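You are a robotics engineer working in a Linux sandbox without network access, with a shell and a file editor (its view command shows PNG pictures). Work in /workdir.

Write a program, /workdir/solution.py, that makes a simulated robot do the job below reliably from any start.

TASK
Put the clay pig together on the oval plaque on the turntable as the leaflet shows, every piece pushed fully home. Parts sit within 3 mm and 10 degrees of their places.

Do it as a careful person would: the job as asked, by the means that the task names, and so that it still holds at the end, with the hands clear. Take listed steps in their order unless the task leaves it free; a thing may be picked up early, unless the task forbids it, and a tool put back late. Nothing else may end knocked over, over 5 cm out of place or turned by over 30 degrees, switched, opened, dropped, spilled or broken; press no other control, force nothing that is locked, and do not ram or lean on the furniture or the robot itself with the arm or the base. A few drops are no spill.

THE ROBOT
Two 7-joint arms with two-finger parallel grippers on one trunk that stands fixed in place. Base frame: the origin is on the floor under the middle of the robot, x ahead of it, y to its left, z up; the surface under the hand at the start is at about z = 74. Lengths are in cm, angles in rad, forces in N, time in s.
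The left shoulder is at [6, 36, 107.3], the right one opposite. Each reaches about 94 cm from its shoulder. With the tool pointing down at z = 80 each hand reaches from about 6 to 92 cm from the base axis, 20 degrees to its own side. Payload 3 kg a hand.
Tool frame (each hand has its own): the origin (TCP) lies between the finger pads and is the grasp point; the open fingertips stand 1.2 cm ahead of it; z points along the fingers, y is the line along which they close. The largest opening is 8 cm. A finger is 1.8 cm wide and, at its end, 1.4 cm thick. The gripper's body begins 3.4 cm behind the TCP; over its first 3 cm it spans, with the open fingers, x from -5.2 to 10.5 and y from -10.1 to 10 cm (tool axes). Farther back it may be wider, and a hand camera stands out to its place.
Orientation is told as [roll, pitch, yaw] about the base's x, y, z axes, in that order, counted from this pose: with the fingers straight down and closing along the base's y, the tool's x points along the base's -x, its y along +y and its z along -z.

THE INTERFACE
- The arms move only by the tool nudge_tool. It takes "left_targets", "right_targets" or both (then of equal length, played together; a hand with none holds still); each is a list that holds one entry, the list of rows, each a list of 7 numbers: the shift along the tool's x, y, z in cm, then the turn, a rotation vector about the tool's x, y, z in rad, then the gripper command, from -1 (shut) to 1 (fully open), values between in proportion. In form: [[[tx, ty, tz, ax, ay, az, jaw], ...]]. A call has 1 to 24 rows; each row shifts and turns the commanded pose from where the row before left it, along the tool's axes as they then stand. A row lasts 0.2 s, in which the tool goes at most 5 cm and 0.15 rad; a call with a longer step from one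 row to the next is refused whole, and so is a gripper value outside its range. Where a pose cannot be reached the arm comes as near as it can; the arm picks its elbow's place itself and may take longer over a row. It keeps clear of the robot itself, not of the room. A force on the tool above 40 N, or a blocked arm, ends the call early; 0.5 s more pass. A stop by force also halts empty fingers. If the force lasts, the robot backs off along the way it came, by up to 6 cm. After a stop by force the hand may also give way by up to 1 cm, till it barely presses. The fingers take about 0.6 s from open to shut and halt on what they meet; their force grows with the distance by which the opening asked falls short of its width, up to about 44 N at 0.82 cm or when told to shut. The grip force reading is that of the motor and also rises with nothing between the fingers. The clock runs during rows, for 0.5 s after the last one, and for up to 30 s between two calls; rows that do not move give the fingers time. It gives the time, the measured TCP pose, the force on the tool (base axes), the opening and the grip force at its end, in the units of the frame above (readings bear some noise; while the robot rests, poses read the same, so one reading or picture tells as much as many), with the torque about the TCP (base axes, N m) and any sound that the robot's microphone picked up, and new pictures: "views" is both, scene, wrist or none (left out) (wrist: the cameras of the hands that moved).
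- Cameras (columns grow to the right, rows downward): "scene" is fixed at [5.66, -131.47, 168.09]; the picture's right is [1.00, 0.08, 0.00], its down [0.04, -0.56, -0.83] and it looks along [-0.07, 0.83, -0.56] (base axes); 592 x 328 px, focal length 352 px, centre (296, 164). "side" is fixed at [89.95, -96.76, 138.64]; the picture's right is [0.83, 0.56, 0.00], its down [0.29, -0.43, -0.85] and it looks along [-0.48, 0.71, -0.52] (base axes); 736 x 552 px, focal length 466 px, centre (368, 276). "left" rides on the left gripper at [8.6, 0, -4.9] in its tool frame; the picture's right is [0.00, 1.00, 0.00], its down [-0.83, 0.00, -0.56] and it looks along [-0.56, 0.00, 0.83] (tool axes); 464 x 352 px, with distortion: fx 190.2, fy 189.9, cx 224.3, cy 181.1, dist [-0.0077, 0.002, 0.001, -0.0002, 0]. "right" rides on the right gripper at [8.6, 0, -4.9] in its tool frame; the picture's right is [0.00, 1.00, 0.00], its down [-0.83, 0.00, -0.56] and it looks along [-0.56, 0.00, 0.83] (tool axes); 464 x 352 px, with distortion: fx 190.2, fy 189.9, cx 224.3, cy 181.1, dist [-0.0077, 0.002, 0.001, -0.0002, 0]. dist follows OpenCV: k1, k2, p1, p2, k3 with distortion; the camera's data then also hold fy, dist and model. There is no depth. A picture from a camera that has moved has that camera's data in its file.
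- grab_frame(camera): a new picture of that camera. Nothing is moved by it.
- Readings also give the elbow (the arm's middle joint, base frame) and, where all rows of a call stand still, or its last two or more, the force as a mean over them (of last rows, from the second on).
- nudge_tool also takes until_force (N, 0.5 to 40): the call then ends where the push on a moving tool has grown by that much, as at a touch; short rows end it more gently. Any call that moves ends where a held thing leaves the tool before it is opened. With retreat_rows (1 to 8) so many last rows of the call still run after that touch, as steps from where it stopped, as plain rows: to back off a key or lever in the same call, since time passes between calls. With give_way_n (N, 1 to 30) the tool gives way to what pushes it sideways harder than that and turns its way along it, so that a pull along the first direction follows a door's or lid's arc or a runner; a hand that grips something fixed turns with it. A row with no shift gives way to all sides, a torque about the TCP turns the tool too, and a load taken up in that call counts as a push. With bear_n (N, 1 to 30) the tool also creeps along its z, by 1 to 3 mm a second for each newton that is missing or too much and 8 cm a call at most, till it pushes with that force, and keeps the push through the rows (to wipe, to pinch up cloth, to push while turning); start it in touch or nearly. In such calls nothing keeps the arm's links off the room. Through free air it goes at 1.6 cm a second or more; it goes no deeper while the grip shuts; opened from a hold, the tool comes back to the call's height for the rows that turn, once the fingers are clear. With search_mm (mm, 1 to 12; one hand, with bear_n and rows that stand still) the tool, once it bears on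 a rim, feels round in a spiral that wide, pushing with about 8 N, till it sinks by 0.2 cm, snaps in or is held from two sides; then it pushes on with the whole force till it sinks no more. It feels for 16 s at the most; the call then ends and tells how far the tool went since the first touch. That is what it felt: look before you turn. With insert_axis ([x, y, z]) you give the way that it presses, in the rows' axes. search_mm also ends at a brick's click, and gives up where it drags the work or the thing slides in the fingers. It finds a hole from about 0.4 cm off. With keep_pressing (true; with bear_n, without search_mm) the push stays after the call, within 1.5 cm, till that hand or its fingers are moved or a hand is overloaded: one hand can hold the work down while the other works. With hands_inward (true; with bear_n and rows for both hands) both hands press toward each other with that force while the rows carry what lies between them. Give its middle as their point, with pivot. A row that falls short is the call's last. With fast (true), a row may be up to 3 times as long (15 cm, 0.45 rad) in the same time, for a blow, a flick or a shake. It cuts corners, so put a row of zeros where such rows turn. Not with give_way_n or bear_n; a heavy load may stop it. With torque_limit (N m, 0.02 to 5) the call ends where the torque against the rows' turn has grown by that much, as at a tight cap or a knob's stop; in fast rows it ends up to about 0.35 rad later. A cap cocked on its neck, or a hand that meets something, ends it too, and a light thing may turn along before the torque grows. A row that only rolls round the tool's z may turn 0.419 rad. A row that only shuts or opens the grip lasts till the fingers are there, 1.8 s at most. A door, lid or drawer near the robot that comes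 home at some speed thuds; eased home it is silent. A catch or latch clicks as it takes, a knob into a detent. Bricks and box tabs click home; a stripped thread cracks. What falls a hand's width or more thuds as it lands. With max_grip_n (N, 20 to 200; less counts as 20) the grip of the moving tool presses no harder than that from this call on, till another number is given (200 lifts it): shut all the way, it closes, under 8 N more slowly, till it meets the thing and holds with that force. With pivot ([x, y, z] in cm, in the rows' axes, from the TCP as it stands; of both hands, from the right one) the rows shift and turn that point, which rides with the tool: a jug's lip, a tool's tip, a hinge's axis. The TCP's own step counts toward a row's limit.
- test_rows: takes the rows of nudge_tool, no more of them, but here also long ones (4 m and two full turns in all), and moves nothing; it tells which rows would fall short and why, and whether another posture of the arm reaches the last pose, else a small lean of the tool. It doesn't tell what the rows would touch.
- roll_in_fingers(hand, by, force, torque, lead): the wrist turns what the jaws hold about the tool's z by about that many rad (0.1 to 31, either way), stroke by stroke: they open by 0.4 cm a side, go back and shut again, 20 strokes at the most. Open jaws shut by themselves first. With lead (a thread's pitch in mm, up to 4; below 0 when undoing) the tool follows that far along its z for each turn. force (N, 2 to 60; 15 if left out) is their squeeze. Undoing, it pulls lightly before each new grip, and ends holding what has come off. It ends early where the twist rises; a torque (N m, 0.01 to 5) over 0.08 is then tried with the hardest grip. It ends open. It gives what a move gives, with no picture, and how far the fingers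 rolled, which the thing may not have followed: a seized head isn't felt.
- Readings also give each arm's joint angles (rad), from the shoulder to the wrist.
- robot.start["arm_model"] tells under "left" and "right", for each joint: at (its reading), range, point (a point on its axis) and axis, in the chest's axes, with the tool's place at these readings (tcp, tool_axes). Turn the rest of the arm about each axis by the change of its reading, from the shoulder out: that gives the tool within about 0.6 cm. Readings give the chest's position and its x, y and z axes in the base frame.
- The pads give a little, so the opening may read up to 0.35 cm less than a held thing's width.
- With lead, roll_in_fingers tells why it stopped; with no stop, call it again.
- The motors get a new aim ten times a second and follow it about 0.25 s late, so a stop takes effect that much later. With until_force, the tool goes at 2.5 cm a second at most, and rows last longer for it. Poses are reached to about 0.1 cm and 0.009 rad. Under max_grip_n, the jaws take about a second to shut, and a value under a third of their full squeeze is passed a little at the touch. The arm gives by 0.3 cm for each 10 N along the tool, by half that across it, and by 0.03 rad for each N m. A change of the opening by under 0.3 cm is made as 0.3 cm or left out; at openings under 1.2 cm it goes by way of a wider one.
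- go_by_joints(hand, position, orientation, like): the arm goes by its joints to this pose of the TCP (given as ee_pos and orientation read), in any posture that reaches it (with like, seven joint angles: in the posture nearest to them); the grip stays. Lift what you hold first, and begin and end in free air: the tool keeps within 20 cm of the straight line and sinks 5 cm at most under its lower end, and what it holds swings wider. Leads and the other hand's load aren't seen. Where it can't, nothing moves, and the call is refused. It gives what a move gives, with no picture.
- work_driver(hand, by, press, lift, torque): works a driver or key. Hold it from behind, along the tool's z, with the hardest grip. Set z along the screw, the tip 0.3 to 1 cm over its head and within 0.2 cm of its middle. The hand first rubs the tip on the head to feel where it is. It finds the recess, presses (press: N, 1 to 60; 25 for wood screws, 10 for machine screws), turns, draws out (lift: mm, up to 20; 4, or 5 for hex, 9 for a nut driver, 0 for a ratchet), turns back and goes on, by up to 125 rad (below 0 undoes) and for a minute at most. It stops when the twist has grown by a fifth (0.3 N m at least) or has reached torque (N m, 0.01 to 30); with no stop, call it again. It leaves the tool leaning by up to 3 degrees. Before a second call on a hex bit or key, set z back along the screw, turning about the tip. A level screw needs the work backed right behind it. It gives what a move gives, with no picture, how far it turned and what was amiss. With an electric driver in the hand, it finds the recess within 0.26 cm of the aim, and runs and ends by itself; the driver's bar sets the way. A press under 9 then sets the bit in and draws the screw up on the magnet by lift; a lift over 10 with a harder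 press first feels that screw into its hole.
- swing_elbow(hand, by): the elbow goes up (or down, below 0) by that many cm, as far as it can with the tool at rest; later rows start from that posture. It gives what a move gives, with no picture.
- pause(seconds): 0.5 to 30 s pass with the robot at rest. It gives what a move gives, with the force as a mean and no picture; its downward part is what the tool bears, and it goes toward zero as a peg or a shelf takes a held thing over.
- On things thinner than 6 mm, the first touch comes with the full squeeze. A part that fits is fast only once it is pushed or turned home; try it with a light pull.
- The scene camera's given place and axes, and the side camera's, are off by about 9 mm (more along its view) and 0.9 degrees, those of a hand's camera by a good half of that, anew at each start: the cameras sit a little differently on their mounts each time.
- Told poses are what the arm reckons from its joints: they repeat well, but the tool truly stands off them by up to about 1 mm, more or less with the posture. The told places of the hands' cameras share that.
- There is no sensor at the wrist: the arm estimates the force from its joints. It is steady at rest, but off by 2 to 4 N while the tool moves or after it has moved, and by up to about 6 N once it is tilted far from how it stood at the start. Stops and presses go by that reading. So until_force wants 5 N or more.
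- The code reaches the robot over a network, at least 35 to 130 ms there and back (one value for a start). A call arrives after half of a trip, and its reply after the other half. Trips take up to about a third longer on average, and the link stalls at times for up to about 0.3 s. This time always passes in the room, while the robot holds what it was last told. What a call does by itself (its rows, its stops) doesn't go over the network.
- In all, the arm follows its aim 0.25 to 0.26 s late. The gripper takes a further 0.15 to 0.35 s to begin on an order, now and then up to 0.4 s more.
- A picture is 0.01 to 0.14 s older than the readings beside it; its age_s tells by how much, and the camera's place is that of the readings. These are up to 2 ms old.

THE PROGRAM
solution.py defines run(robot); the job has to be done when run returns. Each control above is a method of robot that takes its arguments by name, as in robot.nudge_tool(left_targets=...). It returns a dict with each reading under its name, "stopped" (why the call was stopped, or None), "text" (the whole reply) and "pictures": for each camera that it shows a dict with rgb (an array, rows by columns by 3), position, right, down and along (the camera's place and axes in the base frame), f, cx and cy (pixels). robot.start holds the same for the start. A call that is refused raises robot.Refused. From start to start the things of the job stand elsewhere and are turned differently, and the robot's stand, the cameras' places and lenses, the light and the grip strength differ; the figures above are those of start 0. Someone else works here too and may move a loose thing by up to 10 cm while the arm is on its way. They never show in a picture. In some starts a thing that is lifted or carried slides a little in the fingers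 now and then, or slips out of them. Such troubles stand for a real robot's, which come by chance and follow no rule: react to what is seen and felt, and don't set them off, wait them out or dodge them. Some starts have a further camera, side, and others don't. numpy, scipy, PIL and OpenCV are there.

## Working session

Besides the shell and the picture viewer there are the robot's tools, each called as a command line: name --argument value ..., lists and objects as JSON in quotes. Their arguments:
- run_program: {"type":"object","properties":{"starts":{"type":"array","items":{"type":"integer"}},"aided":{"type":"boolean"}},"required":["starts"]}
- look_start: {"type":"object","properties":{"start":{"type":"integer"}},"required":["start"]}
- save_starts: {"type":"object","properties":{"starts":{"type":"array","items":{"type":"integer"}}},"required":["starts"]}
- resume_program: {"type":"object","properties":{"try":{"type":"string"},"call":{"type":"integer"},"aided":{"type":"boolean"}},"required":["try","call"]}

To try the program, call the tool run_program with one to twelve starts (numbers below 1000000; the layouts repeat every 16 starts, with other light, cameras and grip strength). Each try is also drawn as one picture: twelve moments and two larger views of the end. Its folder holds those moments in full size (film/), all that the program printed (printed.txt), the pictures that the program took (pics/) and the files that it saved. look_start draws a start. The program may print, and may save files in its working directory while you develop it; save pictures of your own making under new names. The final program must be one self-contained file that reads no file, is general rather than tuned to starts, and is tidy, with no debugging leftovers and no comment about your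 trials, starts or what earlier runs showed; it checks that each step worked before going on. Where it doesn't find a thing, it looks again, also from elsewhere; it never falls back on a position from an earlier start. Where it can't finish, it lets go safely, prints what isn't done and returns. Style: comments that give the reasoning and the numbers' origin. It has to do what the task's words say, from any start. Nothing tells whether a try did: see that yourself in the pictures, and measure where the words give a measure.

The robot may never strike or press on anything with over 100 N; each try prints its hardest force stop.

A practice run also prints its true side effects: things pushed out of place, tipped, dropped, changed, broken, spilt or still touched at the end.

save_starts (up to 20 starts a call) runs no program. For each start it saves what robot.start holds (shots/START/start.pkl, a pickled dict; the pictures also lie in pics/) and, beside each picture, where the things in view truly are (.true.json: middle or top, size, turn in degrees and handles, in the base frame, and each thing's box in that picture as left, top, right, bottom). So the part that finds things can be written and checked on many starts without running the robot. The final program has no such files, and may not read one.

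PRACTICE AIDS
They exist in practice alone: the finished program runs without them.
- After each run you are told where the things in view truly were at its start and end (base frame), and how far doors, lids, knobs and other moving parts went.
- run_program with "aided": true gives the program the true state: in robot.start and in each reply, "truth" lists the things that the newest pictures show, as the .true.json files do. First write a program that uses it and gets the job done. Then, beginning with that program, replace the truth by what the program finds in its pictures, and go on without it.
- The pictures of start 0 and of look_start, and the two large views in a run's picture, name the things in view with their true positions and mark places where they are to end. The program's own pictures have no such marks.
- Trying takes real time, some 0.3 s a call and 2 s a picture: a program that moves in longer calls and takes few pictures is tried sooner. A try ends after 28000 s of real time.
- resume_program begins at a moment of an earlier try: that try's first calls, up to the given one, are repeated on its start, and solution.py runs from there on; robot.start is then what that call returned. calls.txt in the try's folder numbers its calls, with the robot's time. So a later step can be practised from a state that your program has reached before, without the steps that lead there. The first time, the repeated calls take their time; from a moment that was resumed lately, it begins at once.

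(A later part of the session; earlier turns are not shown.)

```bash
cd /workdir; cat dev/env.py dev/z_trace.py dev/y_base.py dev/e11.py dev/e12.py dev/fake.py dev/t_off.py; cat lg offlog
```

```text
import glob,sys
for f in sorted(glob.glob('/workdir/src/[a-w]_*.py')): exec(compile(open(f).read(),f,'exec'))
exec(open('/workdir/dev/y_base.py').read());exec(open('/workdir/dev/fake.py').read())
def sheet(ims,cols,name='/workdir/v/a.png'):
    ims=[np.clip(i,0,255).astype(np.uint8) for i in ims];ims=[i if i.ndim==3 else np.dstack([i]*3) for i in ims]
    while len(ims)%cols: ims.append(ims[0]*0)
    cv2.imwrite(name,np.vstack([np.hstack(ims[i:i+cols]) for i in range(0,len(ims),cols)])[:,:,::-1])
def overlay(view,things,half=None,X=None,n=260,extra=(),img=None):
    src=np.clip(view.rgb if img is None else img,0,255).astype(np.uint8)
    if X is None: A=np.eye(3)[:2];im=src.copy()
    else:
        c=view.project(np.array([X],float))[0];r=half*view.focal[0]/place(inverse(view.T),np.array(X,float))[2];k=n/2/r
        A=np.array([[k,0,n/2-k*c[0]],[0,k,n/2-k*c[1]]]);im=cv2.warpAffine(src,A,(n,n),flags=cv2.INTER_CUBIC)
    for t in things:
        p,nn,col=outline(view,t,[o for o in list(things)+list(extra) if o is not t])
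        for u in (view.project(p,t.T)@A[:,:2].T+A[:,2]) if len(p) else []: cv2.circle(im,tuple((u*8).round().astype(int)),6,(0,255,0),-1,cv2.LINE_AA,3)
    return im
CAM=pose(np.array([[0,1,0],[-np.cos(.597),0,-np.sin(.597)],[-np.sin(.597),0,np.cos(.597)]]).T,[8.6,0,-4.9])
def load_views(run,s,tags=None):
    rig=Rig(Fake(s%16));S=rig.read;V=[]
    if s>=16:
        P={h:{**json.load(open(f'/workdir/runs/{run}/pics/000_{h}.json')),'rgb':cv2.imread(f'/workdir/runs/{run}/pics/000_{h}.png')[:,:,::-1]} for h in HANDS}
        rig.read={**S,'pictures':P}
    E=Eyes(rig);V=list(E.first) if s<16 else []
    for e in pickle.load(open(f'/workdir/runs/{run}/log.pkl','rb')):
        if tags and e['tag'] not in tags: continue
        h=e['hand'];rig.read=e['read'];V.append(E.view(h,e['pic']));V[-1].tag=e['tag'];V[-1].truth=e.get('truth')
    return V
def true_calibrate(V,s):
    R=true_room(s);th=[R.turntable,R.block,R.plaque]
    fit(th,V,[R.leaflet],[belief(.02,.001)]*3,(10,6,3,2,1.5),MOUNT_BELIEF);return R
yaw=lambda T:round(np.degrees(np.arctan2(T[1,0],T[0,0])),1)
def tape_job(run,upto=10**9):
    "job with furniture settled and all views of a tape"
    rp=Replay(run);job=Job(Rig(Wrap(rp)));job.find_furniture();V=list(job.eyes.first)
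    for n,(name,k,r) in enumerate(rp.calls[:upto]):
        if name=='grab_frame':
            job.rp=rp;V.append(view_at(job,n))
    job.settle_furniture(V);return job,V
exec(open('/workdir/dev/z_trace.py').read())
def states(run):
    out=[]
    with open(f'/workdir/runs/{run}/states.pkl','rb') as f:
        try:
            while True: out.append(pickle.load(f))
        except EOFError: return out
def read_at(rp,n): return [c[2] for c in rp.calls[:n+1] if 'left_orientation' in c[2]][-1]
def job_at(run,n,fake=False,tag=None):
    "the job as it was at the last snapshot at or before call n; replays from there, or moves a stand-in"
    run=glob.glob(f'/workdir/runs/*{run}')[-1].split('/')[-1]
    m,tag,S=[s for s in states(run) if s[0]<=n and tag in(None,s[1])][-1];rp=Replay(run);w=Wrap(rp);job=Job(Rig(w));thaw(job,S);rp.n=w.n=m;job.rig.read=read_at(rp,m);job.rp=rp
    for k in range(m+1): w.truth=rp.calls[k][2].get('truth') or w.truth
    if fake:
        fk=Fake(0);fk.q={h:job.rig.joints(h) for h in HANDS};fk.g={h:job.rig.gap(h) for h in HANDS};fk.width=lambda h:fk.g[h] if job.rig.load[h] else 0;w.r=fk
    return job
def view_at(job,n):
    name,k,_=job.rp.calls[n];job.rig.read=read_at(job.rp,n);v=job.eyes.view(k['camera'],job.rp.reply(n)['pictures'][k['camera']]);v.n=n;v.truth=[true_thing(x) for x in job.rp.calls[n][2].get('truth') or [] if x['name'] in NAMES];return v


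def P(*a): print(*a)
def rv(T): return np.degrees(turn_vector(T[:3,:3])).round(0)
def truths(job): return [true_thing(t) for t in job.rig.robot.truth if t['name'] in NAMES]
def err(job,thing):
    c=[t for t in truths(job) if t.kind==thing.kind]
    if not c: return ''
    t=min(c,key=lambda t:np.linalg.norm(middle(t)-middle(thing)))
    return f'[err {thing.kind} {((middle(thing)-middle(t))*10).round(1)} {np.degrees(angle_between(t.T[:3,2],thing.T[:3,2])):.0f}d' +(f' x{np.degrees(angle_between(t.T[:3,0],thing.T[:3,0])):.0f}' if KINDS.get(thing.kind) is None or KINDS[thing.kind].turns else '')+']'
def trace(cls,name,pre=None,post=None):
    f=getattr(cls,name) if cls else globals()[name]
    def g(*a,**k):
        if pre: pre(*a,**k)
        c=time.process_time();r=f(*a,**k)
        if post: post(r,time.process_time()-c,*a,**k)
        return r
    if cls: setattr(cls,name,g)
    else: globals()[name]=g
def pdesc(p):
    if not p: return None
    el=lambda T:f"el{np.degrees(np.arcsin(np.clip(-T[2,2],-1,1))):.0f}/az{np.degrees(np.arctan2(T[1,2],T[0,2])):.0f}/cam{np.degrees(np.arctan2(T[1,0],T[0,0])):.0f}"
    if isinstance(p,Reach): return f'{el(p.T)} c{p.cost:.1f}'
    return f"{p.hand} {p.part.kind} c{p.cost:.1f} w{p.width:.1f} op{p.pick.opening:.1f} pick {pdesc(p.pick)} seat {pdesc(p.seat)}"
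def freeze(job):
    room,rig=job.room,job.rig;th=lambda t:t and (t.kind,t.T)
    return dict(f=[th(t) for t in room.furniture()+[room.plaque]],centre=room.centre,built=[th(t) for t in room.built],loose=[th(t) for t in room.loose],insp=[t in job.inspected for t in room.loose],
        mounts=job.eyes.mounts,bal=job.eyes.balances,aim=rig.aim,opening=rig.opening,load={h:th(t) for h,t in rig.load.items()},slid=job.slid,trail=rig.trail,pic=rig.robot.npic)
def thaw(job,S):
    th=lambda t:t and thing_at(*t);rig=job.rig
    room=job.room=rig.room=Room(*map(th,S['f']));room.centre=S['centre'];room.built=list(map(th,S['built']));room.loose=list(map(th,S['loose']))
    job.seated=dict(enumerate(room.built));job.slid=S.get('slid');rig.trail=S.get('trail',rig.trail);job.inspected=[t for t,i in zip(room.loose,S['insp']) if i];job.eyes.mounts=S['mounts'];job.eyes.balances=S['bal'];rig.aim=S['aim'];rig.opening=S['opening'];rig.load={h:th(t) for h,t in S['load'].items()}
def snap(job,tag):
    n=job.rig.robot.n
    if job.rig.robot.tape: pickle.dump((n,tag,freeze(job)),job.states);job.states.flush()
def load_state(run,n):
    with open(f'/workdir/runs/{run}/states.pkl','rb') as f:
        while True:
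            m,tag,S=pickle.load(f)
            if m==n: return S
def install():
    def adv(j,i): snap(j,'advance');P(f'== step {i} {"end" if i is None else STEPS[i][0]} call {j.rig.robot.n} t {j.rig.read["t"]:.0f}')
    trace(Job,'advance',adv)
    for n in('inspect','search','push_turntable','lay_down','make_room','find_pig','look_over'): trace(Job,n,lambda j,*a,n=n:P('--',n,[getattr(x,'kind',x) for x in a if isinstance(x,(Thing,np.ndarray,str,int))]))
    trace(Job,'confirm',None,lambda r,c,j,p,v:P('   confirm',p.kind,middle(p),p.T[:3,2],err(j,p)))
    trace(Job,'find_parts',None,lambda r,c,j,*a:P(f'-- parts {c:.0f}s missing',j.missing(),' '.join(f'{t.kind[:3]}{middle(t)[:2].round(0)}t{np.degrees(np.arccos(t.T[2,2])):.0f}' for t in j.room.loose)))
    trace(Job,'gauge_load',lambda j,*a:snap(j,'load'),lambda r,c,j,h,*a:P(f'   load {j.rig.load[h].T[:3,3]} {j.rig.load[h].T[:3,2]}',err(j,j.held(h))))
    trace(Job,'gauge',lambda j,*a:snap(j,'gauge'),lambda r,c,j,h,i,w,*d:P(f'   OFF {(r[1][:3,3]*10).round(1)} {rv(r[1])} {c:.1f}s n{len(w)} x{cross(j,i):.0f}',err(j,j.host(i)),true_off(j,j.held(h),i)))
    trace(Job,'let_go',lambda j,*a:snap(j,'let_go'),lambda r,c,j,h,i,*a:P(f'   CHECK',true_off(j,j.room.built[-1],i)))
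    trace(None,'colour_votes',None,lambda r,c,t,v,*a:sys._getframe(2).f_code.co_name!='gauge_seat' and P(f'   votes {t.kind} {r.round()} v{len(v)}'))
    trace(Rig,'way',None,lambda r,c,*a:(c>3 or r is None) and P(f'   way {c:.1f}s',r and len(r)))
    trace(None,'refit',None,lambda r,c,t,v,*a,**k:P(f'   refit {t.kind} {r[0]:.2f} {r[1]:.0f} v{len(v)} {c:.1f}s'))
    trace(None,'read_tokens',None,lambda r,c,*a:P('   tokens',r))
    for n in('plan_move','plan_seat','plan_shift'): trace(None,n,None,lambda r,c,*a,n=n,**k:P(f'   {n} {c:.1f}s',pdesc(r)))
    trace(None,'plan_slide',None,lambda r,c,*a:P(f'   plan_slide {c:.1f}s',r))
def cross(j,i): return np.degrees(angle_between(*[(j.rig.tool(h)@j.eyes.mounts[h])[:3,3]-j.goal(i)[:3,3] for h in HANDS]))
def true_off(j,part,i):
    "offset of the part's box middle from where it belongs, in the seat's frame; and tilt's difference"
    raw=[t for t in j.rig.robot.truth if t['name'] in NAMES];a=[t for t in raw if NAMES[t['name']]==part.kind];b=[true_thing(t) for t in raw if NAMES[t['name']]==STEPS[i][1]]
    if not a or not b: return ''
    t=min(a,key=lambda t:np.linalg.norm(np.array(t['centre'])-middle(part)));G=b[0].T@STEPS[i][2];zc=t['size'][2]/2-(1.2 if part.kind in('arm','ear','snout','tail','hat') else 0)
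    return f"TRUE {((place(inverse(G),t['centre'])-zc*EZ)*10).round(1)} {t['tilt']-np.degrees(np.arccos(np.clip(G[2,2],-1,1))):.0f}d"
def start_job(robot):
    sys.stdout=Tee();install();job=Job(Rig(Wrap(robot)));job.states=open('states.pkl','wb');return job


import sys,pickle,time,json
class Tee:
    def __init__(s): s.f=open('log.txt','w',buffering=1)
    def write(s,t): s.f.write(t)
    def flush(s): pass
np.set_printoptions(precision=2,suppress=True,linewidth=170)
def dirn(az,el): return np.array([np.cos(el*DEG)*np.cos(az*DEG),np.cos(el*DEG)*np.sin(az*DEG),np.sin(el*DEG)])
NAMES={'clay apple':'apple','clay arm':'arm','clay collar':'collar','clay ear':'ear','clay pig body':'body','clay pig head':'head','clay snout':'snout','clay trotter':'trotter','curly clay tail':'tail','pointed clay hat':'hat','oval clay plaque':'plaque'}
def true_thing(t):
    k=NAMES[t['name']];R=about(2,t['yaw']*DEG)@about(0,t['tilt']*DEG)
    zc=t['size'][2]/2-(1.2 if k in('arm','ear','snout','tail','hat') else 0)
    return thing_at(k,pose(R,np.array(t['centre'])-R[:,2]*zc))
LEAF=[(19.2,12,0),(21.2,1,-4),(23.3,.2,-7.6),(22.4,-6.3,-3.6),(24,2,-1.2),(19.2,3.1,-1.4),(22,7.7,-.9),(23.9,-.3,10.3),(23.2,-2.8,6.5),(23.4,-3.5,0),(22.3,3,-8),(20.7,7.2,-1.5),(23.2,9.3,-3),(23.9,3.2,-13),(23.7,-7.9,.4),(19.6,11.7,-3.2)]
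def true_room(s):
    sys.path.insert(0,'/workdir');from tool_truth import truth
    L=truth(s%16);P=[t for t in L if 'plaque' in t['name']][0]
    c=np.array(P['centre'][:2]);lx,ly,la=LEAF[s%16]
    room=Room(thing_at('turntable',pose(at=np.r_[c,PLATE_Z])),thing_at('block',pose(at=np.r_[c+[-1,-28],BLOCK_Z])),thing_at('leaflet',pose(about(2,la*DEG)@about(1,30*DEG),np.r_[c+[lx,ly],74.5])),true_thing(P))
    room.loose=[true_thing(t) for t in L if t['name'] in NAMES and t is not P]
    if s%16==7: room.loose.append(true_thing(dict(name='curly clay tail',yaw=-34,tilt=90,size=[1.3,1.3,3.4],centre=[49.2,-24.1,75.6])))
    return room
class Wrap:
    "logs calls"
    def __init__(s,r):
        s.r=r;s.Refused=r.Refused;s.n=0;s.npic=0;s.truth=r.start.get('truth') or [];s.tape=None if type(r).__name__ in('Fake','Replay') else open('tape.pkl','wb')
        s.keep('start',{},r.start)
        s.start=dict(r.start)
        if 'arm_model' not in s.start:
            S=pickle.load(open('/workdir/shots/0/start.pkl','rb'));s.start['arm_model']=S['arm_model'];s.start['chest position']=S['chest position']
    def keep(s,name,k,r):
        if s.tape: pickle.dump((name,k,{**r,'pictures':{c:{**p,'rgb':None} for c,p in r.get('pictures',{}).items()}}),s.tape);s.tape.flush()
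    def __getattr__(s,name):
        def f(**k):
            try: r=getattr(s.r,name)(**k)
            except s.Refused as e: print('Refused',name,{a:np.round(b,2).tolist() if isinstance(b,list) else b for a,b in k.items()},e);raise
            s.n+=1;s.keep(name,k,r);s.truth=r.get('truth') or s.truth
            h=k.get('hand') or k.get('camera') or ('left' if 'left_targets' in k else 'right')
            if name in('nudge_tool','go_by_joints','pause'):
                rows=np.array(k[h+'_targets'][0]) if name=='nudge_tool' else None
                d='' if rows is None else f"{len(rows)}r {rows[:,:3].sum(0)} j{rows[-1,6]*4+4:.1f} "+str({a:(np.round(b,2).tolist() if a=='insert_axis' else b) for a,b in k.items() if 'targets' not in a} or '')
                extra=[l for l in r['text'].split('\n') if l and not l.startswith(('t:','left','right','chest','stops so','truth'))]
                print(f"#{s.n} {r['t']:6.1f} {h[0]} {name[:5]} {d} -> {r[h+'_ee_pos']} F{r.get(h+'_mean force',r[h+'_force'])} M{r[h+'_moment']} g{r[h+'_finger_gap']}/{r[h+'_gripper_force']}",' | '.join(extra)[:330])
            return r
        return f
def run(robot):
    import traceback
    job=start_job(robot)
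    try: job.work()
    except Exception: P(traceback.format_exc())
    try: job.finish()
    except Exception: P(traceback.format_exc())
    P('FINAL',' | '.join(f'{p.kind} '+true_off(job,p,i)[5:] for i,p in job.seated.items()))
    P('END',len(job.room.built),job.rig.read['t'],time.process_time())
def run(robot):
    job=start_job(robot);thaw(job,load_state('018_start1',680));rig=job.rig;h='right'
    def show(tag):
        job.eyes.take('left');job.eyes.take(h)
        P(tag,[(t['name'][-5:],t['centre'],t['tilt']) for t in rig.robot.truth if t['name'][-4:] in(' hat','head','body')])
    show('home')
    a=rig.aim[h]
    rig.glide(h,shifted(a,-0.6*EZ),pace=0.1);rig.stand(h,3);show('pushed')
    rig.glide(h,shifted(a,0.6*EZ),pace=0.1);rig.stand(h,3);show('pulled')
    rig.glide(h,a,pace=0.1);show('back')
    rig.jaws(h,3.5);rig.glide(h,shifted(a,2.9*EZ));rig.jaws(h,0);show('over')
    for dz in (2.3,2.0,1.7,1.4,1.1):
        rig.glide(h,shifted(a,dz*EZ),pace=0.1);rig.stand(h,3)
        if rig.force(h)[2]>28: break
    show('pressed')
    rig.glide(h,shifted(a,2.9*EZ));rig.jaws(h,3.5);rig.glide(h,a);rig.jaws(h,0);show('regrip')
    rig.glide(h,shifted(a,0.6*EZ),pace=0.1);rig.stand(h,3);show('pulled')
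    rig.glide(h,a,pace=0.1);rig.jaws(h,3.5)
import glob
"kinematic stand-in for the robot (no pictures, no contact)"
class Fake:
    offline=True
    class Refused(Exception): pass
    def __init__(s,start):
        s.start=pickle.load(open(f'/workdir/shots/{start}/start.pkl','rb'));s.arm={h:Arm(h,s.start) for h in HANDS}
        s.q={h:np.array(s.start[h+'_joint angles']) for h in HANDS};s.g={h:8. for h in HANDS};s.t=0;s.width=lambda h:0
    def reply(s,stopped=None):
        r=dict(stopped=stopped,text='',t=s.t,pictures=s.start['pictures'])
        for h in HANDS:
            T=s.arm[h].tool(s.q[h]);r[h+'_ee_pos']=T[:3,3].round(2).tolist();r[h+'_orientation']=Rotation.from_matrix(T[:3,:3]@TOOL_DOWN).as_euler('xyz').tolist()
            r[h+'_joint angles']=s.q[h].tolist();r[h+'_finger_gap']=s.g[h];r[h+'_gripper_force']=0;r[h+'_force']=[0,0,0];r[h+'_moment']=[0,0,0]
        return r
    def go_by_joints(s,hand,position,orientation,like):
        s.t+=1+np.abs(s.q[hand]-like).max()*2.5;s.q[hand]=np.array(like);return s.reply()
    def nudge_tool(s,**k):
        for h in HANDS:
            if h+'_targets' in k:
                T=s.arm[h].tool(s.q[h]);P=[]
                for r in k[h+'_targets'][0]: T=T@pose(turn(r[3:6]),r[:3]);P.append(T);s.t+=.2
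                Q=s.arm[h].follow(s.q[h],P)
                if Q is None: return s.reply('fell short')
                s.q[h]=Q[-1];s.g[h]=max(r[6]*4+4,s.width(h))
        s.t+=.5;return s.reply()
    def grab_frame(s,camera): return s.reply()
    def pause(s,seconds): return s.reply()
class End(BaseException): pass
class Replay:
    "plays a run's tape back"
    offline=True
    class Refused(Exception): pass
    def __init__(s,run,upto=10**9):
        s.dir=f'/workdir/runs/{run}';s.calls=[];s.n=0;s.upto=upto;s.off=[]
        with open(s.dir+'/tape.pkl','rb') as f:
            try:
                while True: s.calls.append(pickle.load(f))
            except EOFError: pass
        names=sorted({f.split('/')[-1].split('_')[0] for f in glob.glob(s.dir+'/pics/*.png')},key=int)
        s.names=dict(zip([n for n,c in enumerate(s.calls) if c[2]['pictures']],names))
        s.start=s.reply(0)
    def reply(s,n):
        r=dict(s.calls[n][2]);r['pictures']={c:{**p,'rgb':cv2.imread(f'{s.dir}/pics/{s.names[n]}_{c}.png')[:,:,::-1]} for c,p in r['pictures'].items()};return r
    def __getattr__(s,name):
        def f(**k):
            s.n+=1
            if s.n>=len(s.calls) or s.n>s.upto or s.calls[s.n][0]!=name: raise End(s.n,name,k)
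            return s.reply(s.n)
        return f
exec(open('/workdir/dev/env.py').read())
# dry run of the flow on the kinematic stand-in, with vision stubbed out
import os,traceback,faulthandler
faulthandler.dump_traceback_later(float(os.environ.get("LIMIT",3000)),exit=True)
install()
fit=lambda things,*a,**k:np.full((len(things),2),100.)
colour_votes=lambda *a:np.array([50.,0]);Job.find_furniture=lambda j:0;Job.settle_furniture=lambda j,v:0;Job.find_parts=lambda j,*a:0;Job.survey=lambda j:[];read_tokens=lambda *a:True
f0=Job.fetch;l0=Job.lay_down
def fetch(j,p): fk.width=lambda h:p.width-.1 if h==p.hand else 0;f0(j,p)
def lay(j,h,reach=None):
    k=j.rig.load[h].kind;r0=Job.release;got=[]
    def rel(j,h,a): got.append(j.held(h).T);r0(j,h,a)
    Job.release=rel
    try: spot=l0(j,h,reach)
    finally: Job.release=r0
    T=got[0];tilt=np.degrees(np.arccos(T[2,2]));rest=min({'trotter':(0,90,180),'snout':(90,180)}.get(k,KINDS[k].tilts[:1]),key=lambda r:abs(r-tilt));m=SHAPES[k][0].middle;c=place(T,m)
    R=turn(unit(np.cross(EZ,T[:3,2])+1e-9*EX)*(rest-tilt)*DEG)@T[:3,:3];R=frame_from(R[:,2],np.cross(R[:,2],EZ)) if k=='ear' else R
    p=thing_at(k,pose(R,c-R@m));p.T[2,3]+=j.room.floor(c)-place(p.T,skin(p))[:,2].min();j.room.loose.append(p);return spot
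Job.fetch=fetch;Job.lay_down=lay;TRIES=8
for s in map(int,sys.argv[1:]):
    os.makedirs(f'/workdir/runs/000_off{s}_',exist_ok=True);sys.stdout=open(f'/workdir/runs/000_off{s}_/log.txt','w',buffering=1)
    fk=Fake(s);job=Job(Rig(Wrap(fk)));job.room=job.rig.room=true_room(s);c=time.process_time()
    for t in job.room.loose:
        if t.kind=='trotter' and abs(t.T[2,2])<.1: t.T=t.T@pose(about(2,np.pi/2))
    try: job.work();job.finish()
    except Exception: P(traceback.format_exc())
    P('END',len(job.room.built),round(job.rig.read['t']),round(time.process_time()-c))
#!/usr/bin/env python3
# lg RUN [from_call [to_call]] [-v|-m] : compact log (-m: with gauges)
import sys,re,glob,signal
signal.signal(signal.SIGPIPE,signal.SIG_DFL)
a=[x for x in sys.argv[1:] if x[0]!='-'];v='-v' in sys.argv;mid='-m' in sys.argv;d=glob.glob(f'/workdir/runs/*{a[0]}')[-1];lo=int(a[1]) if len(a)>1 else 0;hi=int(a[2]) if len(a)>2 else 1e9
n=0;out='';sq=lambda s:re.sub(r'\s+',' ',s).replace('[ ','[').replace(' ]',']').replace('. ',' ').replace('.]',']').strip();last=None
r=lambda x:re.sub(r'-?\d+\.?\d*',lambda k:str(round(float(k[0]))),x)
for l in open(d+'/log.txt'):
    if l[0]=='#': n=int(l[1:].split()[0])
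    if not lo<=n<=hi: continue
    s=sq(re.sub(r'\|? ?hardest press of base.*','',l))
    if v: print(s[:210]);continue
    if l[0]=='#':
        m=re.search(r' g[\d.-]+/[\d.-]+ (.+)',s)
        if m and not m[1].startswith('age'): out+='F' if 'changed by as' in m[1] and not mid else f' !#{n} {m[1][:70]}!'
    elif l.startswith('=='): w=s.split();out+=f'\n{w[3]}@{w[5]}:' if mid or w[2]!=last else f' @{w[5]}';last=w[2];first=1
    elif s.startswith('refit'): out+=' '+s.split()[2][1:] if mid else ''
    elif s.startswith('OFF'):
        m=re.match(r'OFF (\[.*?\]) (\[.*?\]) \S+ (n\d) (\S+)',s);t=re.search(r'TRUE (.*)',s)
        out+=f" {m[3]}{r(m[1])}{r(m[2])}"+(f"T{r(t[1])}" if t else '') if mid else (' '+(m[4] if m[3]=='n2' else 'n1'))*first+'*';first=0
    elif s.startswith('CHECK'): out+=' ok'+r(s[10:])
    elif s.startswith('votes'): out+=' v'+'/'.join(re.findall(r'\d+',s)[:2]) if 'end' not in out[-400:] or mid else ''
    elif s.startswith('-- parts'): out+=' parts'+re.search(r'missing (\[.*?\])',s)[1].replace('[]','')
    elif s.startswith('--'): out+=' '+s.split()[1][:4]
    elif s.startswith('way'): out+=' '+s.replace(' ','_')
    elif s.startswith('plan_'): w=s.split();out+=f" {w[0][5:7]}:{'-' if w[2]=='None' else w[2][0]+w[4][1:] if w[0]!='plan_seat' and len(w)>4 and w[0]!='plan_slide' else w[-1]}"
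    elif s.startswith('FINAL'): out+='\n'+r(s)
    elif s.startswith(('Step','END','Trace','File','The ','Not','Refused')) or 'Error' in s: out+=f' <{s[:110]}>'
print(out)
#!/bin/bash
for s in "$@"; do echo -n "$s: "; ./lg off${s}_ | tr '\n' ' ' | sed -E 's/ (insp|make|lay_|sear|ok)//g; s/ ?@[0-9]+:?//g; s/ mo:[^ ]*//g; s/ se:c[^ ]*//g; s/\*//g; s/ way_[0-9.]+s_None/ w-/g; s/(body|apple|trotter|arm|collar|tail|head|snout|ear|hat)/\1/g'| cut -c1-600; echo; done
```

```bash
cd /workdir; cat dev/show_snout.py dev/show_gauge.py dev/slides.py dev/events.py dev/ev.py dev/refusals.py dev/ed.py; ls runs | tail -30; ls runs/018_start1 | head -20
```

```text
# rectified snout face from the best late views of each run
exec(open('/workdir/dev/env.py').read())
ims=[]
for run in sys.argv[1:]:
    job=job_at(run,10**6);sn=[t for t in job.room.built if t.kind=='snout']
    if not sn: continue
    sn=sn[0];V=[];first=[n for n,t,S in states(glob.glob(f'/workdir/runs/*{run}')[-1].split('/')[-1]) if t=='advance' and any(k=='snout' for k,_ in S['built'])][0]
    for n in range(first-6,min(len(job.rp.calls),first+300)):
        if job.rp.calls[n][0]=='grab_frame':
            job.rig.read=read_at(job.rp,n);h=job.rp.calls[n][1]['camera'];T=job.rig.tool(h)@job.eyes.mounts[h];p=place(sn.T,1.46*EZ);d=T[:3,3]-p;f=unit(d)@sn.T[:3,2]
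            if f>0.55 and angle_between(-d,T[:3,2])<.75: V.append((f/np.linalg.norm(d),n))
    for _,n in sorted(V)[::-1][:3]+[(0,None)]*(3-min(3,len(V))):
        if n is None: ims.append(np.zeros((200,200,3)));continue
        v=view_at(job,n);H=[t for t in v.truth if t.kind=='head'];G=(H[0].T if H else job.host(9).T)@SNOUT_FACE@pose(about(0,9*DEG));y,x=np.mgrid[2.5:-2.5:200j,-2.5:2.5:200j]
        im=v.sample(v.project(np.dstack([x,y,0*x+1.46]),G)).clip(0,255).astype(np.uint8).copy();cv2.putText(im,f'{run[-8:]} {n}',(2,12),0,.4,(255,0,0));ims.append(im)
sheet(ims,6)
# show_gauge RUN call... : overlays after the gauge that begins at/before each call
import os
exec(open('/workdir/dev/env.py').read())
run=sys.argv[1];ims=[];half=float(os.environ.get('HALF',3.2))
for n in map(int,sys.argv[2:]):
    job=job_at(run,n,tag='gauge');m=job.rig.robot.n+1;rig=job.rig;hand=[h for h in HANDS if rig.load[h]][0];i=len(job.room.built)
    V=[]
    while job.rp.calls[m+len(V)][0]=='grab_frame' and len(V)<2: V.append(view_at(job,m+len(V)))
    goal=job.gauge_seat(V,i);job.gauge_load(hand,V,0.4);part=job.held(hand)
    for v in V:
        X=place(goal,np.array([0,0,1.5]));ims+=[overlay(v,[],half,X,300),overlay(v,[part]+job.room.built+[job.room.plaque],half,X,300)]
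sheet(ims,4)
# changes of the held part's true pose in the tool frame
exec(open('/workdir/dev/env.py').read())
def tool(r,h): return pose(Rotation.from_euler('xyz',r[h+'_orientation']).as_matrix()@TOOL_DOWN,r[h+'_ee_pos'])
def rots(t):
    "all rotations with the told azimuth of x and tilt of z"
    out=[]
    for e in np.arange(-90,90.1,.5)*DEG:
        x=dirn(t['yaw'],e/DEG);u=unit(EZ-x*x[2]);w=np.cross(x,u);c=np.cos(t['tilt']*DEG)/max(u[2],1e-6)
        if abs(c)<=1.003:
            c=np.clip(c,-1,1)
            for s in(1,-1): z=c*u+s*np.sqrt(1-c*c)*w;out.append(np.c_[x,np.cross(z,x),z])
    return np.array(out)
for pat in sys.argv[1:]:
  for d in sorted(glob.glob(f'/workdir/runs/{pat}')):
    run=d.split('/')[-1];rp=Replay(run);prev={h:None for h in HANDS};lifts=0;out=[]
    for n,(name,k,r) in enumerate(rp.calls):
        rd=read_at(rp,n)
        if 'left the tool' in (r.get('stopped') or '') : out.append(f'{n}:DROP')
        for h in HANDS:
            if not(rd[h+'_gripper_force']>10 and rd[h+'_finger_gap']>.5): prev[h]=None;continue
            if name!='grab_frame' or not r.get('truth'): continue
            T=tool(rd,h);c=[t for t in r['truth'] if t['name'] in NAMES and np.linalg.norm(t['centre']-T[:3,3])<2.6 and 'plaque' not in t['name']]
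            if not c: continue
            t=min(c,key=lambda t:np.linalg.norm(t['centre']-T[:3,3]));p=place(inverse(T),t['centre']);R=T[:3,:3].T@rots(t)
            if prev[h] is None: lifts+=1
            else:
                p0,R0,m=prev[h];A=turn_between(R0[:,None],R[None]);i,j=np.unravel_index(A.argmin(),A.shape)
                if np.linalg.norm(p-p0)>.2 or A.min()>2.5*DEG: out.append(f"{m}-{n} {NAMES[t['name']]} d{((p-p0)*10).round().astype(int)} r{np.degrees(turn_vector(R[j]@R0[i].T)).round().astype(int)} up{T[2,:3].round(1)}".replace('  ',' '))
                R=R[A.min(0)<A.min()+2*DEG]
            prev[h]=(p,R,n)
    print(run,lifts,'lifts;',' | '.join(out))
# things that moved while not in a hand; slides in the fingers
exec(open('/workdir/dev/env.py').read())
for run in sys.argv[1:]:
    d=glob.glob(f'/workdir/runs/*{run}')[-1];calls=[]
    with open(d+'/tape.pkl','rb') as f:
        try:
            while 1: calls.append(pickle.load(f))
        except EOFError: pass
    last={};read=None;out=[];touch=collections=None;tcps=[]
    for n,(name,k,r) in enumerate(calls):
        if 'left_ee_pos' in r: read=r
        T={h:pose(Rotation.from_euler('xyz',read[h+'_orientation']).as_matrix()@TOOL_DOWN,read[h+'_ee_pos']) for h in HANDS};tcps.append([T[h][:3,3] for h in HANDS])
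        names=[t['name'] for t in r.get('truth') or []]
        for nm in set(names):
            ts=[t for t in r['truth'] if t['name']==nm];old=last.setdefault(nm,[])
            if len(ts)<(2 if nm in('clay arm','clay ear','clay trotter') else 1): continue
            C=np.array([t['centre'] for t in ts])
            if old:
                m,O,T0,g0=old
                for c in C:
                    if np.linalg.norm(O-c,axis=1).min()<.5: continue
                    o=max(O,key=lambda o:np.linalg.norm(C-o,axis=1).min());near=np.linalg.norm(np.array(tcps[m:])-o,axis=-1).min()
                    if near>4: out.append(f'{m}-{n} {nm.split()[-1]} {o}->{c} near{near:.0f}')
                    for h in HANDS:
                        a,b=place(inverse(T0[h]),o),place(inverse(T[h]),c)
                        if np.linalg.norm(a)<3.5 and read[h+'_gripper_force']>10 and g0[h]>10 and np.linalg.norm(a-b)>.3: out.append(f'{m}-{n} SLID {nm.split()[-1]} {(b-a).round(1)}')
            last[nm]=(n,C,T,{h:read[h+'_gripper_force'] for h in HANDS})
    print(run,'; '.join(out)[:int(__import__("os").environ.get("W",600))])
# ev RUN from to KIND : calls with the truth of that kind
exec(open('/workdir/dev/env.py').read())
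d=glob.glob(f'/workdir/runs/*{sys.argv[1]}')[-1].split('/')[-1];rp=Replay(d);lo,hi=int(sys.argv[2]),int(sys.argv[3]);old=None
for n in range(lo,hi+1):
    name,k,r=rp.calls[n]
    if name=='grab_frame': continue
    h=k.get('hand') or ('left' if 'left_targets' in k else 'right');T=pose(Rotation.from_euler('xyz',r[h+'_orientation']).as_matrix()@TOOL_DOWN,r[h+'_ee_pos'])
    ts=[t for t in r.get('truth') or [] if sys.argv[4] in t['name']];t=min(ts,key=lambda t:np.linalg.norm(T[:3,3]-t['centre'])) if ts else None
    print(n,h[0],name[:2],T[:3,3].round(1),'z',T[:3,2].round(1),'y',T[:3,1].round(1),f"g{r[h+'_finger_gap']}/{r[h+'_gripper_force']:.0f} F{np.round(r[h+'_force']).astype(int)}",t and f"{t['centre']} {t['yaw']:.0f}/{t['tilt']} in{place(inverse(T),np.array(t['centre'])).round(1)}",(r['stopped'] or '')[30:70])
exec(open('/workdir/dev/env.py').read())
import re,ast
def terms(rig,hand,q):
    arm=rig.arms[hand];balls,tools=arm_balls(arm,q),arm.tool(q)
    own=(outside_gripper(place(inverse(tools),balls[:,:10]),WIDEST)-BALL_RADII[:10]+1).min(1)
    leaf=rig.room.ball_clearance(balls,BALL_RADII)
    return np.c_[own,leaf,rig.room.clearance(tools,rig.gap(hand)),rig.apart(hand,q,rig.gap(hand))]
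for run in sys.argv[1:]:
    n=0;d=glob.glob(f'/workdir/runs/*{run}')[-1]
    for l in open(d+'/log.txt'):
        if l[0]=='#': n=int(l[1:].split()[0])
        if l.startswith('Refused'):
            k=ast.literal_eval(l[l.index('{'):l.index('}')+1]);job=job_at(run,n);job.rig.read=read_at(job.rp,n);h=k['hand'];a=job.rig.joints(h);b=np.array(k['like'])
            t=terms(job.rig,h,np.linspace(a,b,15));print(run,n,h,a,b,'\n    own/arm/tool/apart a',t[0].round(1),'b',t[-1].round(1),'min',t.min(0).round(1),'from',job.rig.tool(h)[:3,3].round(0),'to',k['position'])
print(job.rig.arms['left'].low,job.rig.arms['left'].high)
def sub(f,a,b,n=1):
    f='/workdir/'+f;s=open(f).read();assert s.count(a)>=1,(f,a);open(f,'w').write(s.replace(a,b) if n==0 else s.replace(a,b,n))
def between(f,a,b,new):
    f='/workdir/'+f;s=open(f).read();i=s.index(a);j=s.index(b,i) if b else len(s);open(f,'w').write(s[:i]+new+s[j:])
014_start23
014_start25
014_start27
014_start29
015_start32
015_start34
015_start35
015_start36
015_start39
015_start43
016_start1
016_start2
016_start3
016_start5
016_start6
016_start8
017_start1
017_start2
017_start3
017_start6
017_start7
017_start9
018_start0
018_start1
018_start2
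018_start3
018_start4
018_start7
019_start1
020_start1
calls.txt
film
film.png
log.txt
pics
printed.txt
solution.py
states.pkl
tape.pkl
```

```bash
cd /workdir; for s in 0 4 7; do echo "--- $s"; ./lg 018_start$s | cut -c1-900; done
```

```text
--- 0
 parts
body@36: insp mo:l3.9 @49 se:c0.8 x64***** v766/6 ok [0 0 0] 0d
apple@74: insp mo:l2.9 @86 se:c0.9 x124**** v495/1 ok [0 0 1] 0d
trotter@110: insp insp mo:l5.0 mo:- @132 se:c1.0 x66**** v136/0 ok [0 0 0] 0d
trotter@157: mo:- make sh:- sh:- sh:l7.5 sh:l4.9 sh:l4.6 sh:l7.1 sl:0] push find @171 mo:- make mo:l6.3 sh:l4.9 lay_ sear parts @189 push find @201 insp <Step 4: the trotter is not where it was seen> @209 sear parts @215 insp <Step 4: the trotter is not where it was seen> @225 sear parts @231 insp <Step 4: the trotter is not where it was seen> @239 sear parts @245 insp <Step 4: the trotter is not where it was seen> @253 sear parts @259 parts @298 insp mo:l6.3 @312 se:c1.1 x115**** v141/1 ok [0 0 0] 0d
arm@339: insp insp mo:r9.4 mo:l2.6 @359 se:c1.2 x50***** v11/0 ok [0 -2 0] 8d
arm@385: mo:r9.3 @396 se:c0.6 x118*********** v15/0 ok [-1 -2 1] 8d
collar@441: insp mo:l6.8 @454 se:c0.4 way_2.0s_None x51**** v716/6 ok [0 0 0] 0d
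tail@476: insp mo:- make sh:- sh:- sh:- sh:- sh:- sh:- sh:- sh:- sh:r10.9 sh:- sh:- sh:r5.2 sh:- sh:r5.2 sl:0] push find @499 mo:- make mo:r10.0 sh:r5.2 lay_ sear parts @516 push find @530 insp mo:r10.1 @550 se:c0.5 x100***** v13/1 ok [0 1 0] 6d
head@574: insp mo:l0.5 @586 se:c0.2 x106**** v1160/12 ok [1 0 0] 0d
snout@608: insp mo:- make mo:r7.6 sh:r9.7 lay_ sear parts @630 insp mo:r7.3 @645 se:c1.3 x52* <Step 10: the snout has shifted in the fingers> @653 se:- lay_ <Step 10: there is no place for the snout> @653 se:- lay_ <Step 10: there is no place for the snout> @653 se:- lay_ <Step 10: there is no place for the snout> @653 se:- lay_ <Step 10: there is no place for the snout> @653 se:- lay_ <Step 10: there is no place for the snout> @653 se:- lay_ <Step 10: there is no place for the snout> @653 se:- lay_ <Step 10: there is no place for the snout> @653 se:- lay_ <Step 10: there is no place for the snout> @653 se:- lay_ <Step 10: there is no place for the snout> @653 se:- lay_ <Step 10: there is no place for the snout> @653 se:- lay_ <Step 10: there is no place for the snout> @653 se:- lay_ <Step 10: there is no place for the snout> @653 se:- lay_ <Step 10: there is no place for the snout> @653
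FINAL body [1 0 0] 0d | apple [0 1 1] 0d | trotter [1 1 0] 0d | trotter [1 1 0] 0d | arm [0 -2 0] 8d | arm [-1 -2 1] 8d | collar [1 -1 0] 0d | tail [-1 1 0] 6d | head [1 0 0] 0d <END 9 1042.9 281.548410109>
--- 4
 parts
body@34: insp mo:l4.7 @48 se:c1.3 x67**** v764/3 ok [0 0 0] 0d
apple@70: insp mo:l3.1 @84 se:c0.6 x120**** v485/1 ok [1 0 1] 0d
trotter@108: insp insp mo:l5.2 mo:l5.6 @131 se:c0.9 x114**** v136/0 ok [0 0 0] 0d
trotter@158: mo:l6.1 @166 se:c1.1 !#167 stopped (left hand): the held thing left the tool; the commanded pose ! <Step 4: stopped (left hand): the held thing left the tool; the commanded pose is now the measured one> @167 se:c1.9 <Step 4: the trotter slipped out> @168 sear parts @177 insp mo:- make mo:l5.5 sh:l7.2 lay_ sear parts @204 insp mo:l5.5 @217 se:c1.1 x117**** v136/0 ok [1 0 0] 0d
arm@244: insp insp mo:r9.8 mo:- @261 se:c1.0 way_1.9s_None way_1.8s_None x118***** v19/1 ok [1 0 1] 6d
arm@291: mo:- make mo:r7.0 sh:r7.7 !#298 stopped in row 4 (right hand): the held thing left the tool; the comma! lay_ <Step 6: the arm slipped out> @301 sear parts @307 insp mo:- make sh:- sh:r8.7 sh:r17.6 lay_ sear parts @331 mo:- make mo:r7.6 sh:r8.7 lay_ sear parts @348 insp mo:r7.7 @362 se:c0.6 x117************* v29/1 ok [-1 -2 1] 8d
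collar@412: insp mo:- make sh:- sh:- sh:l5.3 sh:l5.3 sh:- sh:l5.3 sl:0] push find @430 mo:l8.2 !#438 stopped in row 4 (left hand): the held thing left the tool; the comman! @439 se:c0.6 <Step 7: the collar slipped out> @441 sear @441 push find @454 parts @495 insp mo:- make sh:- sh:- sh:l5.4 sh:l5.3 sh:- sh:l5.4 sl:0] push find @513 mo:l8.3 @522 se:c0.4 x105**** v713/2 ok [0 0 0] 0d
tail@544: push find @557 insp mo:r10.5 @572 se:c0.8 x123***** v1/0 v26/8 ok [0 1 0] 6d
head@603: insp mo:l0.5 @614 se:c0.2 x57***F* v1145/12 ok [0 1 0] 0d
snout@638: insp mo:- make sh:- sh:- sh:- sh:- sh:- sh:- sh:- sh:- sh:- sh:- sh:- sh:- sh:- sh:- sh:- sh:- sl:- <Step 10: the snout cannot be got at> @644 mo:- make sh:- sh:- sh:- sh:- sh:- sh:- sh:- sh:- sh:- sh:- sh:- sh:- sh:- sh:- sh:- sh:- sl:- <Step 10: the snout cannot be got at> @644 mo:- make sh:- sh:- sh:- sh:- sh:- sh:- sh:- sh:- sh:- sh:- sh:- sh:- sh:- sh:- sh:- sh:- sl:- <Step 10: the snout cannot be got at> @644 mo:- make sh:- sh:- sh:- sh:- sh:- sh:- sh:- sh:- sh:- sh:- sh:- sh:- sh:- sh:- sh:- sh:- sl:- <Step 10: the snout cannot be got at> @644 mo:- make sh:- sh:- sh:- sh:- sh:- sh:- sh:- sh:- sh:- sh:- sh:- sh:- sh:- sh:- sh:- sh:- sl:- <Step 10: the snout cannot be got at> @644 mo:- make sh:- sh:- sh:- sh:- sh:- sh:- sh:- sh:- sh:- sh:- sh:- sh:- sh:- sh:- sh:- sh:- sl:- <Step 10: the snout cannot be got at> @644 mo:- make sh:- sh:- sh:- sh:- sh:- sh:- sh:- sh:- sh:- s
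ear@741: push find @756 insp insp mo:r6.1 mo:r9.9 @773 se:c0.7 x47****** v130/0 ok [3 0 0] 8d
ear@799: mo:r9.8 @807 se:c2.8 x41***** v70/0 ok [-2 0 0] 8d
hat@833: insp mo:r16.9 !#847 heard: thud, thud! <Step 13: the grip on the hat failed> @848 sear parts['hat'] @854 parts['hat'] @896 parts['hat'] @937 parts['hat'] @978 parts['hat'] @1019 parts['hat'] @1060 parts['hat'] @1101 parts['hat'] @1142 parts['hat'] @1183 parts['hat'] @1224 parts['hat'] @1265 parts['hat'] @1306 parts['hat'] @1347 parts['hat'] @1388 parts['hat'] @1429 parts['hat'] @1470 parts['hat'] @1511 parts['hat'] @1552 parts['hat'] @1593 parts['hat'] @1634 parts['hat'] @1675 parts['hat'] @1716 parts['hat'] @1757 parts['hat'] @1798 parts['hat'] @1839 parts['hat'] @1880 parts['hat'] @1921 parts['hat'] @1962 parts['hat']
FINAL body | apple | trotter | trotter | arm [2 -1 1] 8d | arm [0 -2 0] 8d | collar | tail [0 1 0] 6d | head | snout [0 -2 1] 9d | ear [3 -1 1] 8d | ear [-2 0 0] 8d <END 12 3314.5 721.410792737>
--- 7
 parts
body@42: insp mo:l4.1 @56 se:c0.6 x67**** v780/7 ok [-1 0 0] 0d
apple@78: insp mo:l4.1 @89 se:c1.4 x102**** v639/1 ok [0 1 1] 0d
trotter@111: insp insp mo:l6.2 mo:- @131 se:c1.0 x117**** v139/0 ok [0 0 0] 0d
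trotter@158: mo:- make mo:l5.6 sh:l4.1 lay_ <Refused go_by_joints {'hand': 'left', 'position': [58.54, 30.97, 89.62], 'orientation': [-0.58, -0.35, 2.03], > <Step 4: the robot refused a move: it found no way there; nothing moved> @167 se:- lay_ <Refused go_by_joints {'hand': 'left', 'position': [61.45, 31.26, 102.92], 'orientation': [-0.72, -0.46, 1.79],> <Step 4: the robot refused a move: it found no way there; nothing moved> @167 se:- lay_ <Refused go_by_joints {'hand': 'left', 'position': [59.34, 40.62, 95.93], 'orientation': [-0.64, 0.01, 2.33], '> <Step 4: the robot refused a move: it found no way there; nothing moved> @169 se:- lay_ <Refused go_by_joints {'hand': 'left', 'position': [60.35, 42.21, 106.01], 'orientation': [-0.78, 0.27, 2.29], > <Step 4: the robot refused a move: it found no way there; nothing moved> @170 se:- lay_ <Refused go_by_joints {'hand': 'left', 'position': [
arm@269: insp insp mo:l8.4 mo:- @290 se:c0.5 x115***** v16/5 ok [1 0 1] 6d
arm@316: mo:- make mo:r7.7 sh:r11.1 lay_ sear parts @337 insp mo:r7.7 @349 se:c0.6 way_1.8s_None way_2.0s_None x119***** v20/1 ok [-1 -1 0] 6d
collar@376: insp mo:l5.6 @389 se:c0.3 x52**** v689/2 ok [0 1 0] 0d
tail@411: insp mo:- make mo:l9.8 sh:r7.2 lay_ sear parts @434 insp mo:l9.8 @450 se:c0.9 <Refused go_by_joints {'hand': 'left', 'position': [68.13, 6.07, 87.2], 'orientation': [-0.53, 0.47, -0.44], 'l> <Step 8: the robot refused a move: it found no way there; nothing moved> @451 se:c1.1 <Refused go_by_joints {'hand': 'left', 'position': [68.13, 6.07, 87.2], 'orientation': [-0.53, 0.47, -0.44], 'l> <Step 8: the robot refused a move: it found no way there; nothing moved> @451 se:c1.0 x113***** v0/0 v29/0 ok [0 1 -1] 6d
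head@480: insp mo:l0.5 @491 se:c0.2 way_1.2s_None x109**** v1242/9 ok [0 1 0] 0d
snout@513: insp mo:r7.4 @527 se:c2.0 x89***** v83/1 ok [1 -2 2] 10d
ear@558: insp insp mo:- mo:- make mo:r10.0 sh:r6.1 !#577 stopped in row 6 (right hand): the force on the tool passed its limit ! <Step 11: the grip on the ear failed> @579 sear parts @585 insp mo:- mo:- make sh:- mo:r10.0 sh:r6.5F <Step 11: the grip on the ear failed> @596 sear parts @603 insp mo:- mo:- make sh:- mo:r10.5 sh:r6.1 lay_F sear parts @624 insp mo:- mo:r10.5 @635 se:c3.3 x47***** v64/0 ok [3 0 0] 8d
ear@661: mo:- make sh:- sh:- sh:r10.1 sh:r6.8 sh:r6.8 sh:r7.2 sh:r6.8 sl:0] push find @675 mo:- make mo:r10.3 sh:r6.8 <Step 12: the ear is not where it was seen> @678 sear parts @684 insp mo:r10.2 @698 se:c3.0 x107******* v29/0 ok [-3 0 0] 8d
hat@728: push find @743 insp mo:r4.6 @755 se:c0.4 x104**** v379/1 ok [0 0 0] 0d
end@777: look
FINAL body [0 0 0] 0d | apple [0 0 1] 0d | trotter [-1 1 0] 0d | trotter [0 0 0] 0d | arm [1 -2 1] 6d | arm [-2 -2 1] 8d | collar [0 0 0] 0d | tail [1 1 0] 6d | head [0 1 0] 0d | snout [0 -2 1] 10d | ear [3 0 0] 8d | ear [-3 0 0] 8d | hat [0 0 0] 0d <END 13 1250.8 307.939676781>
```

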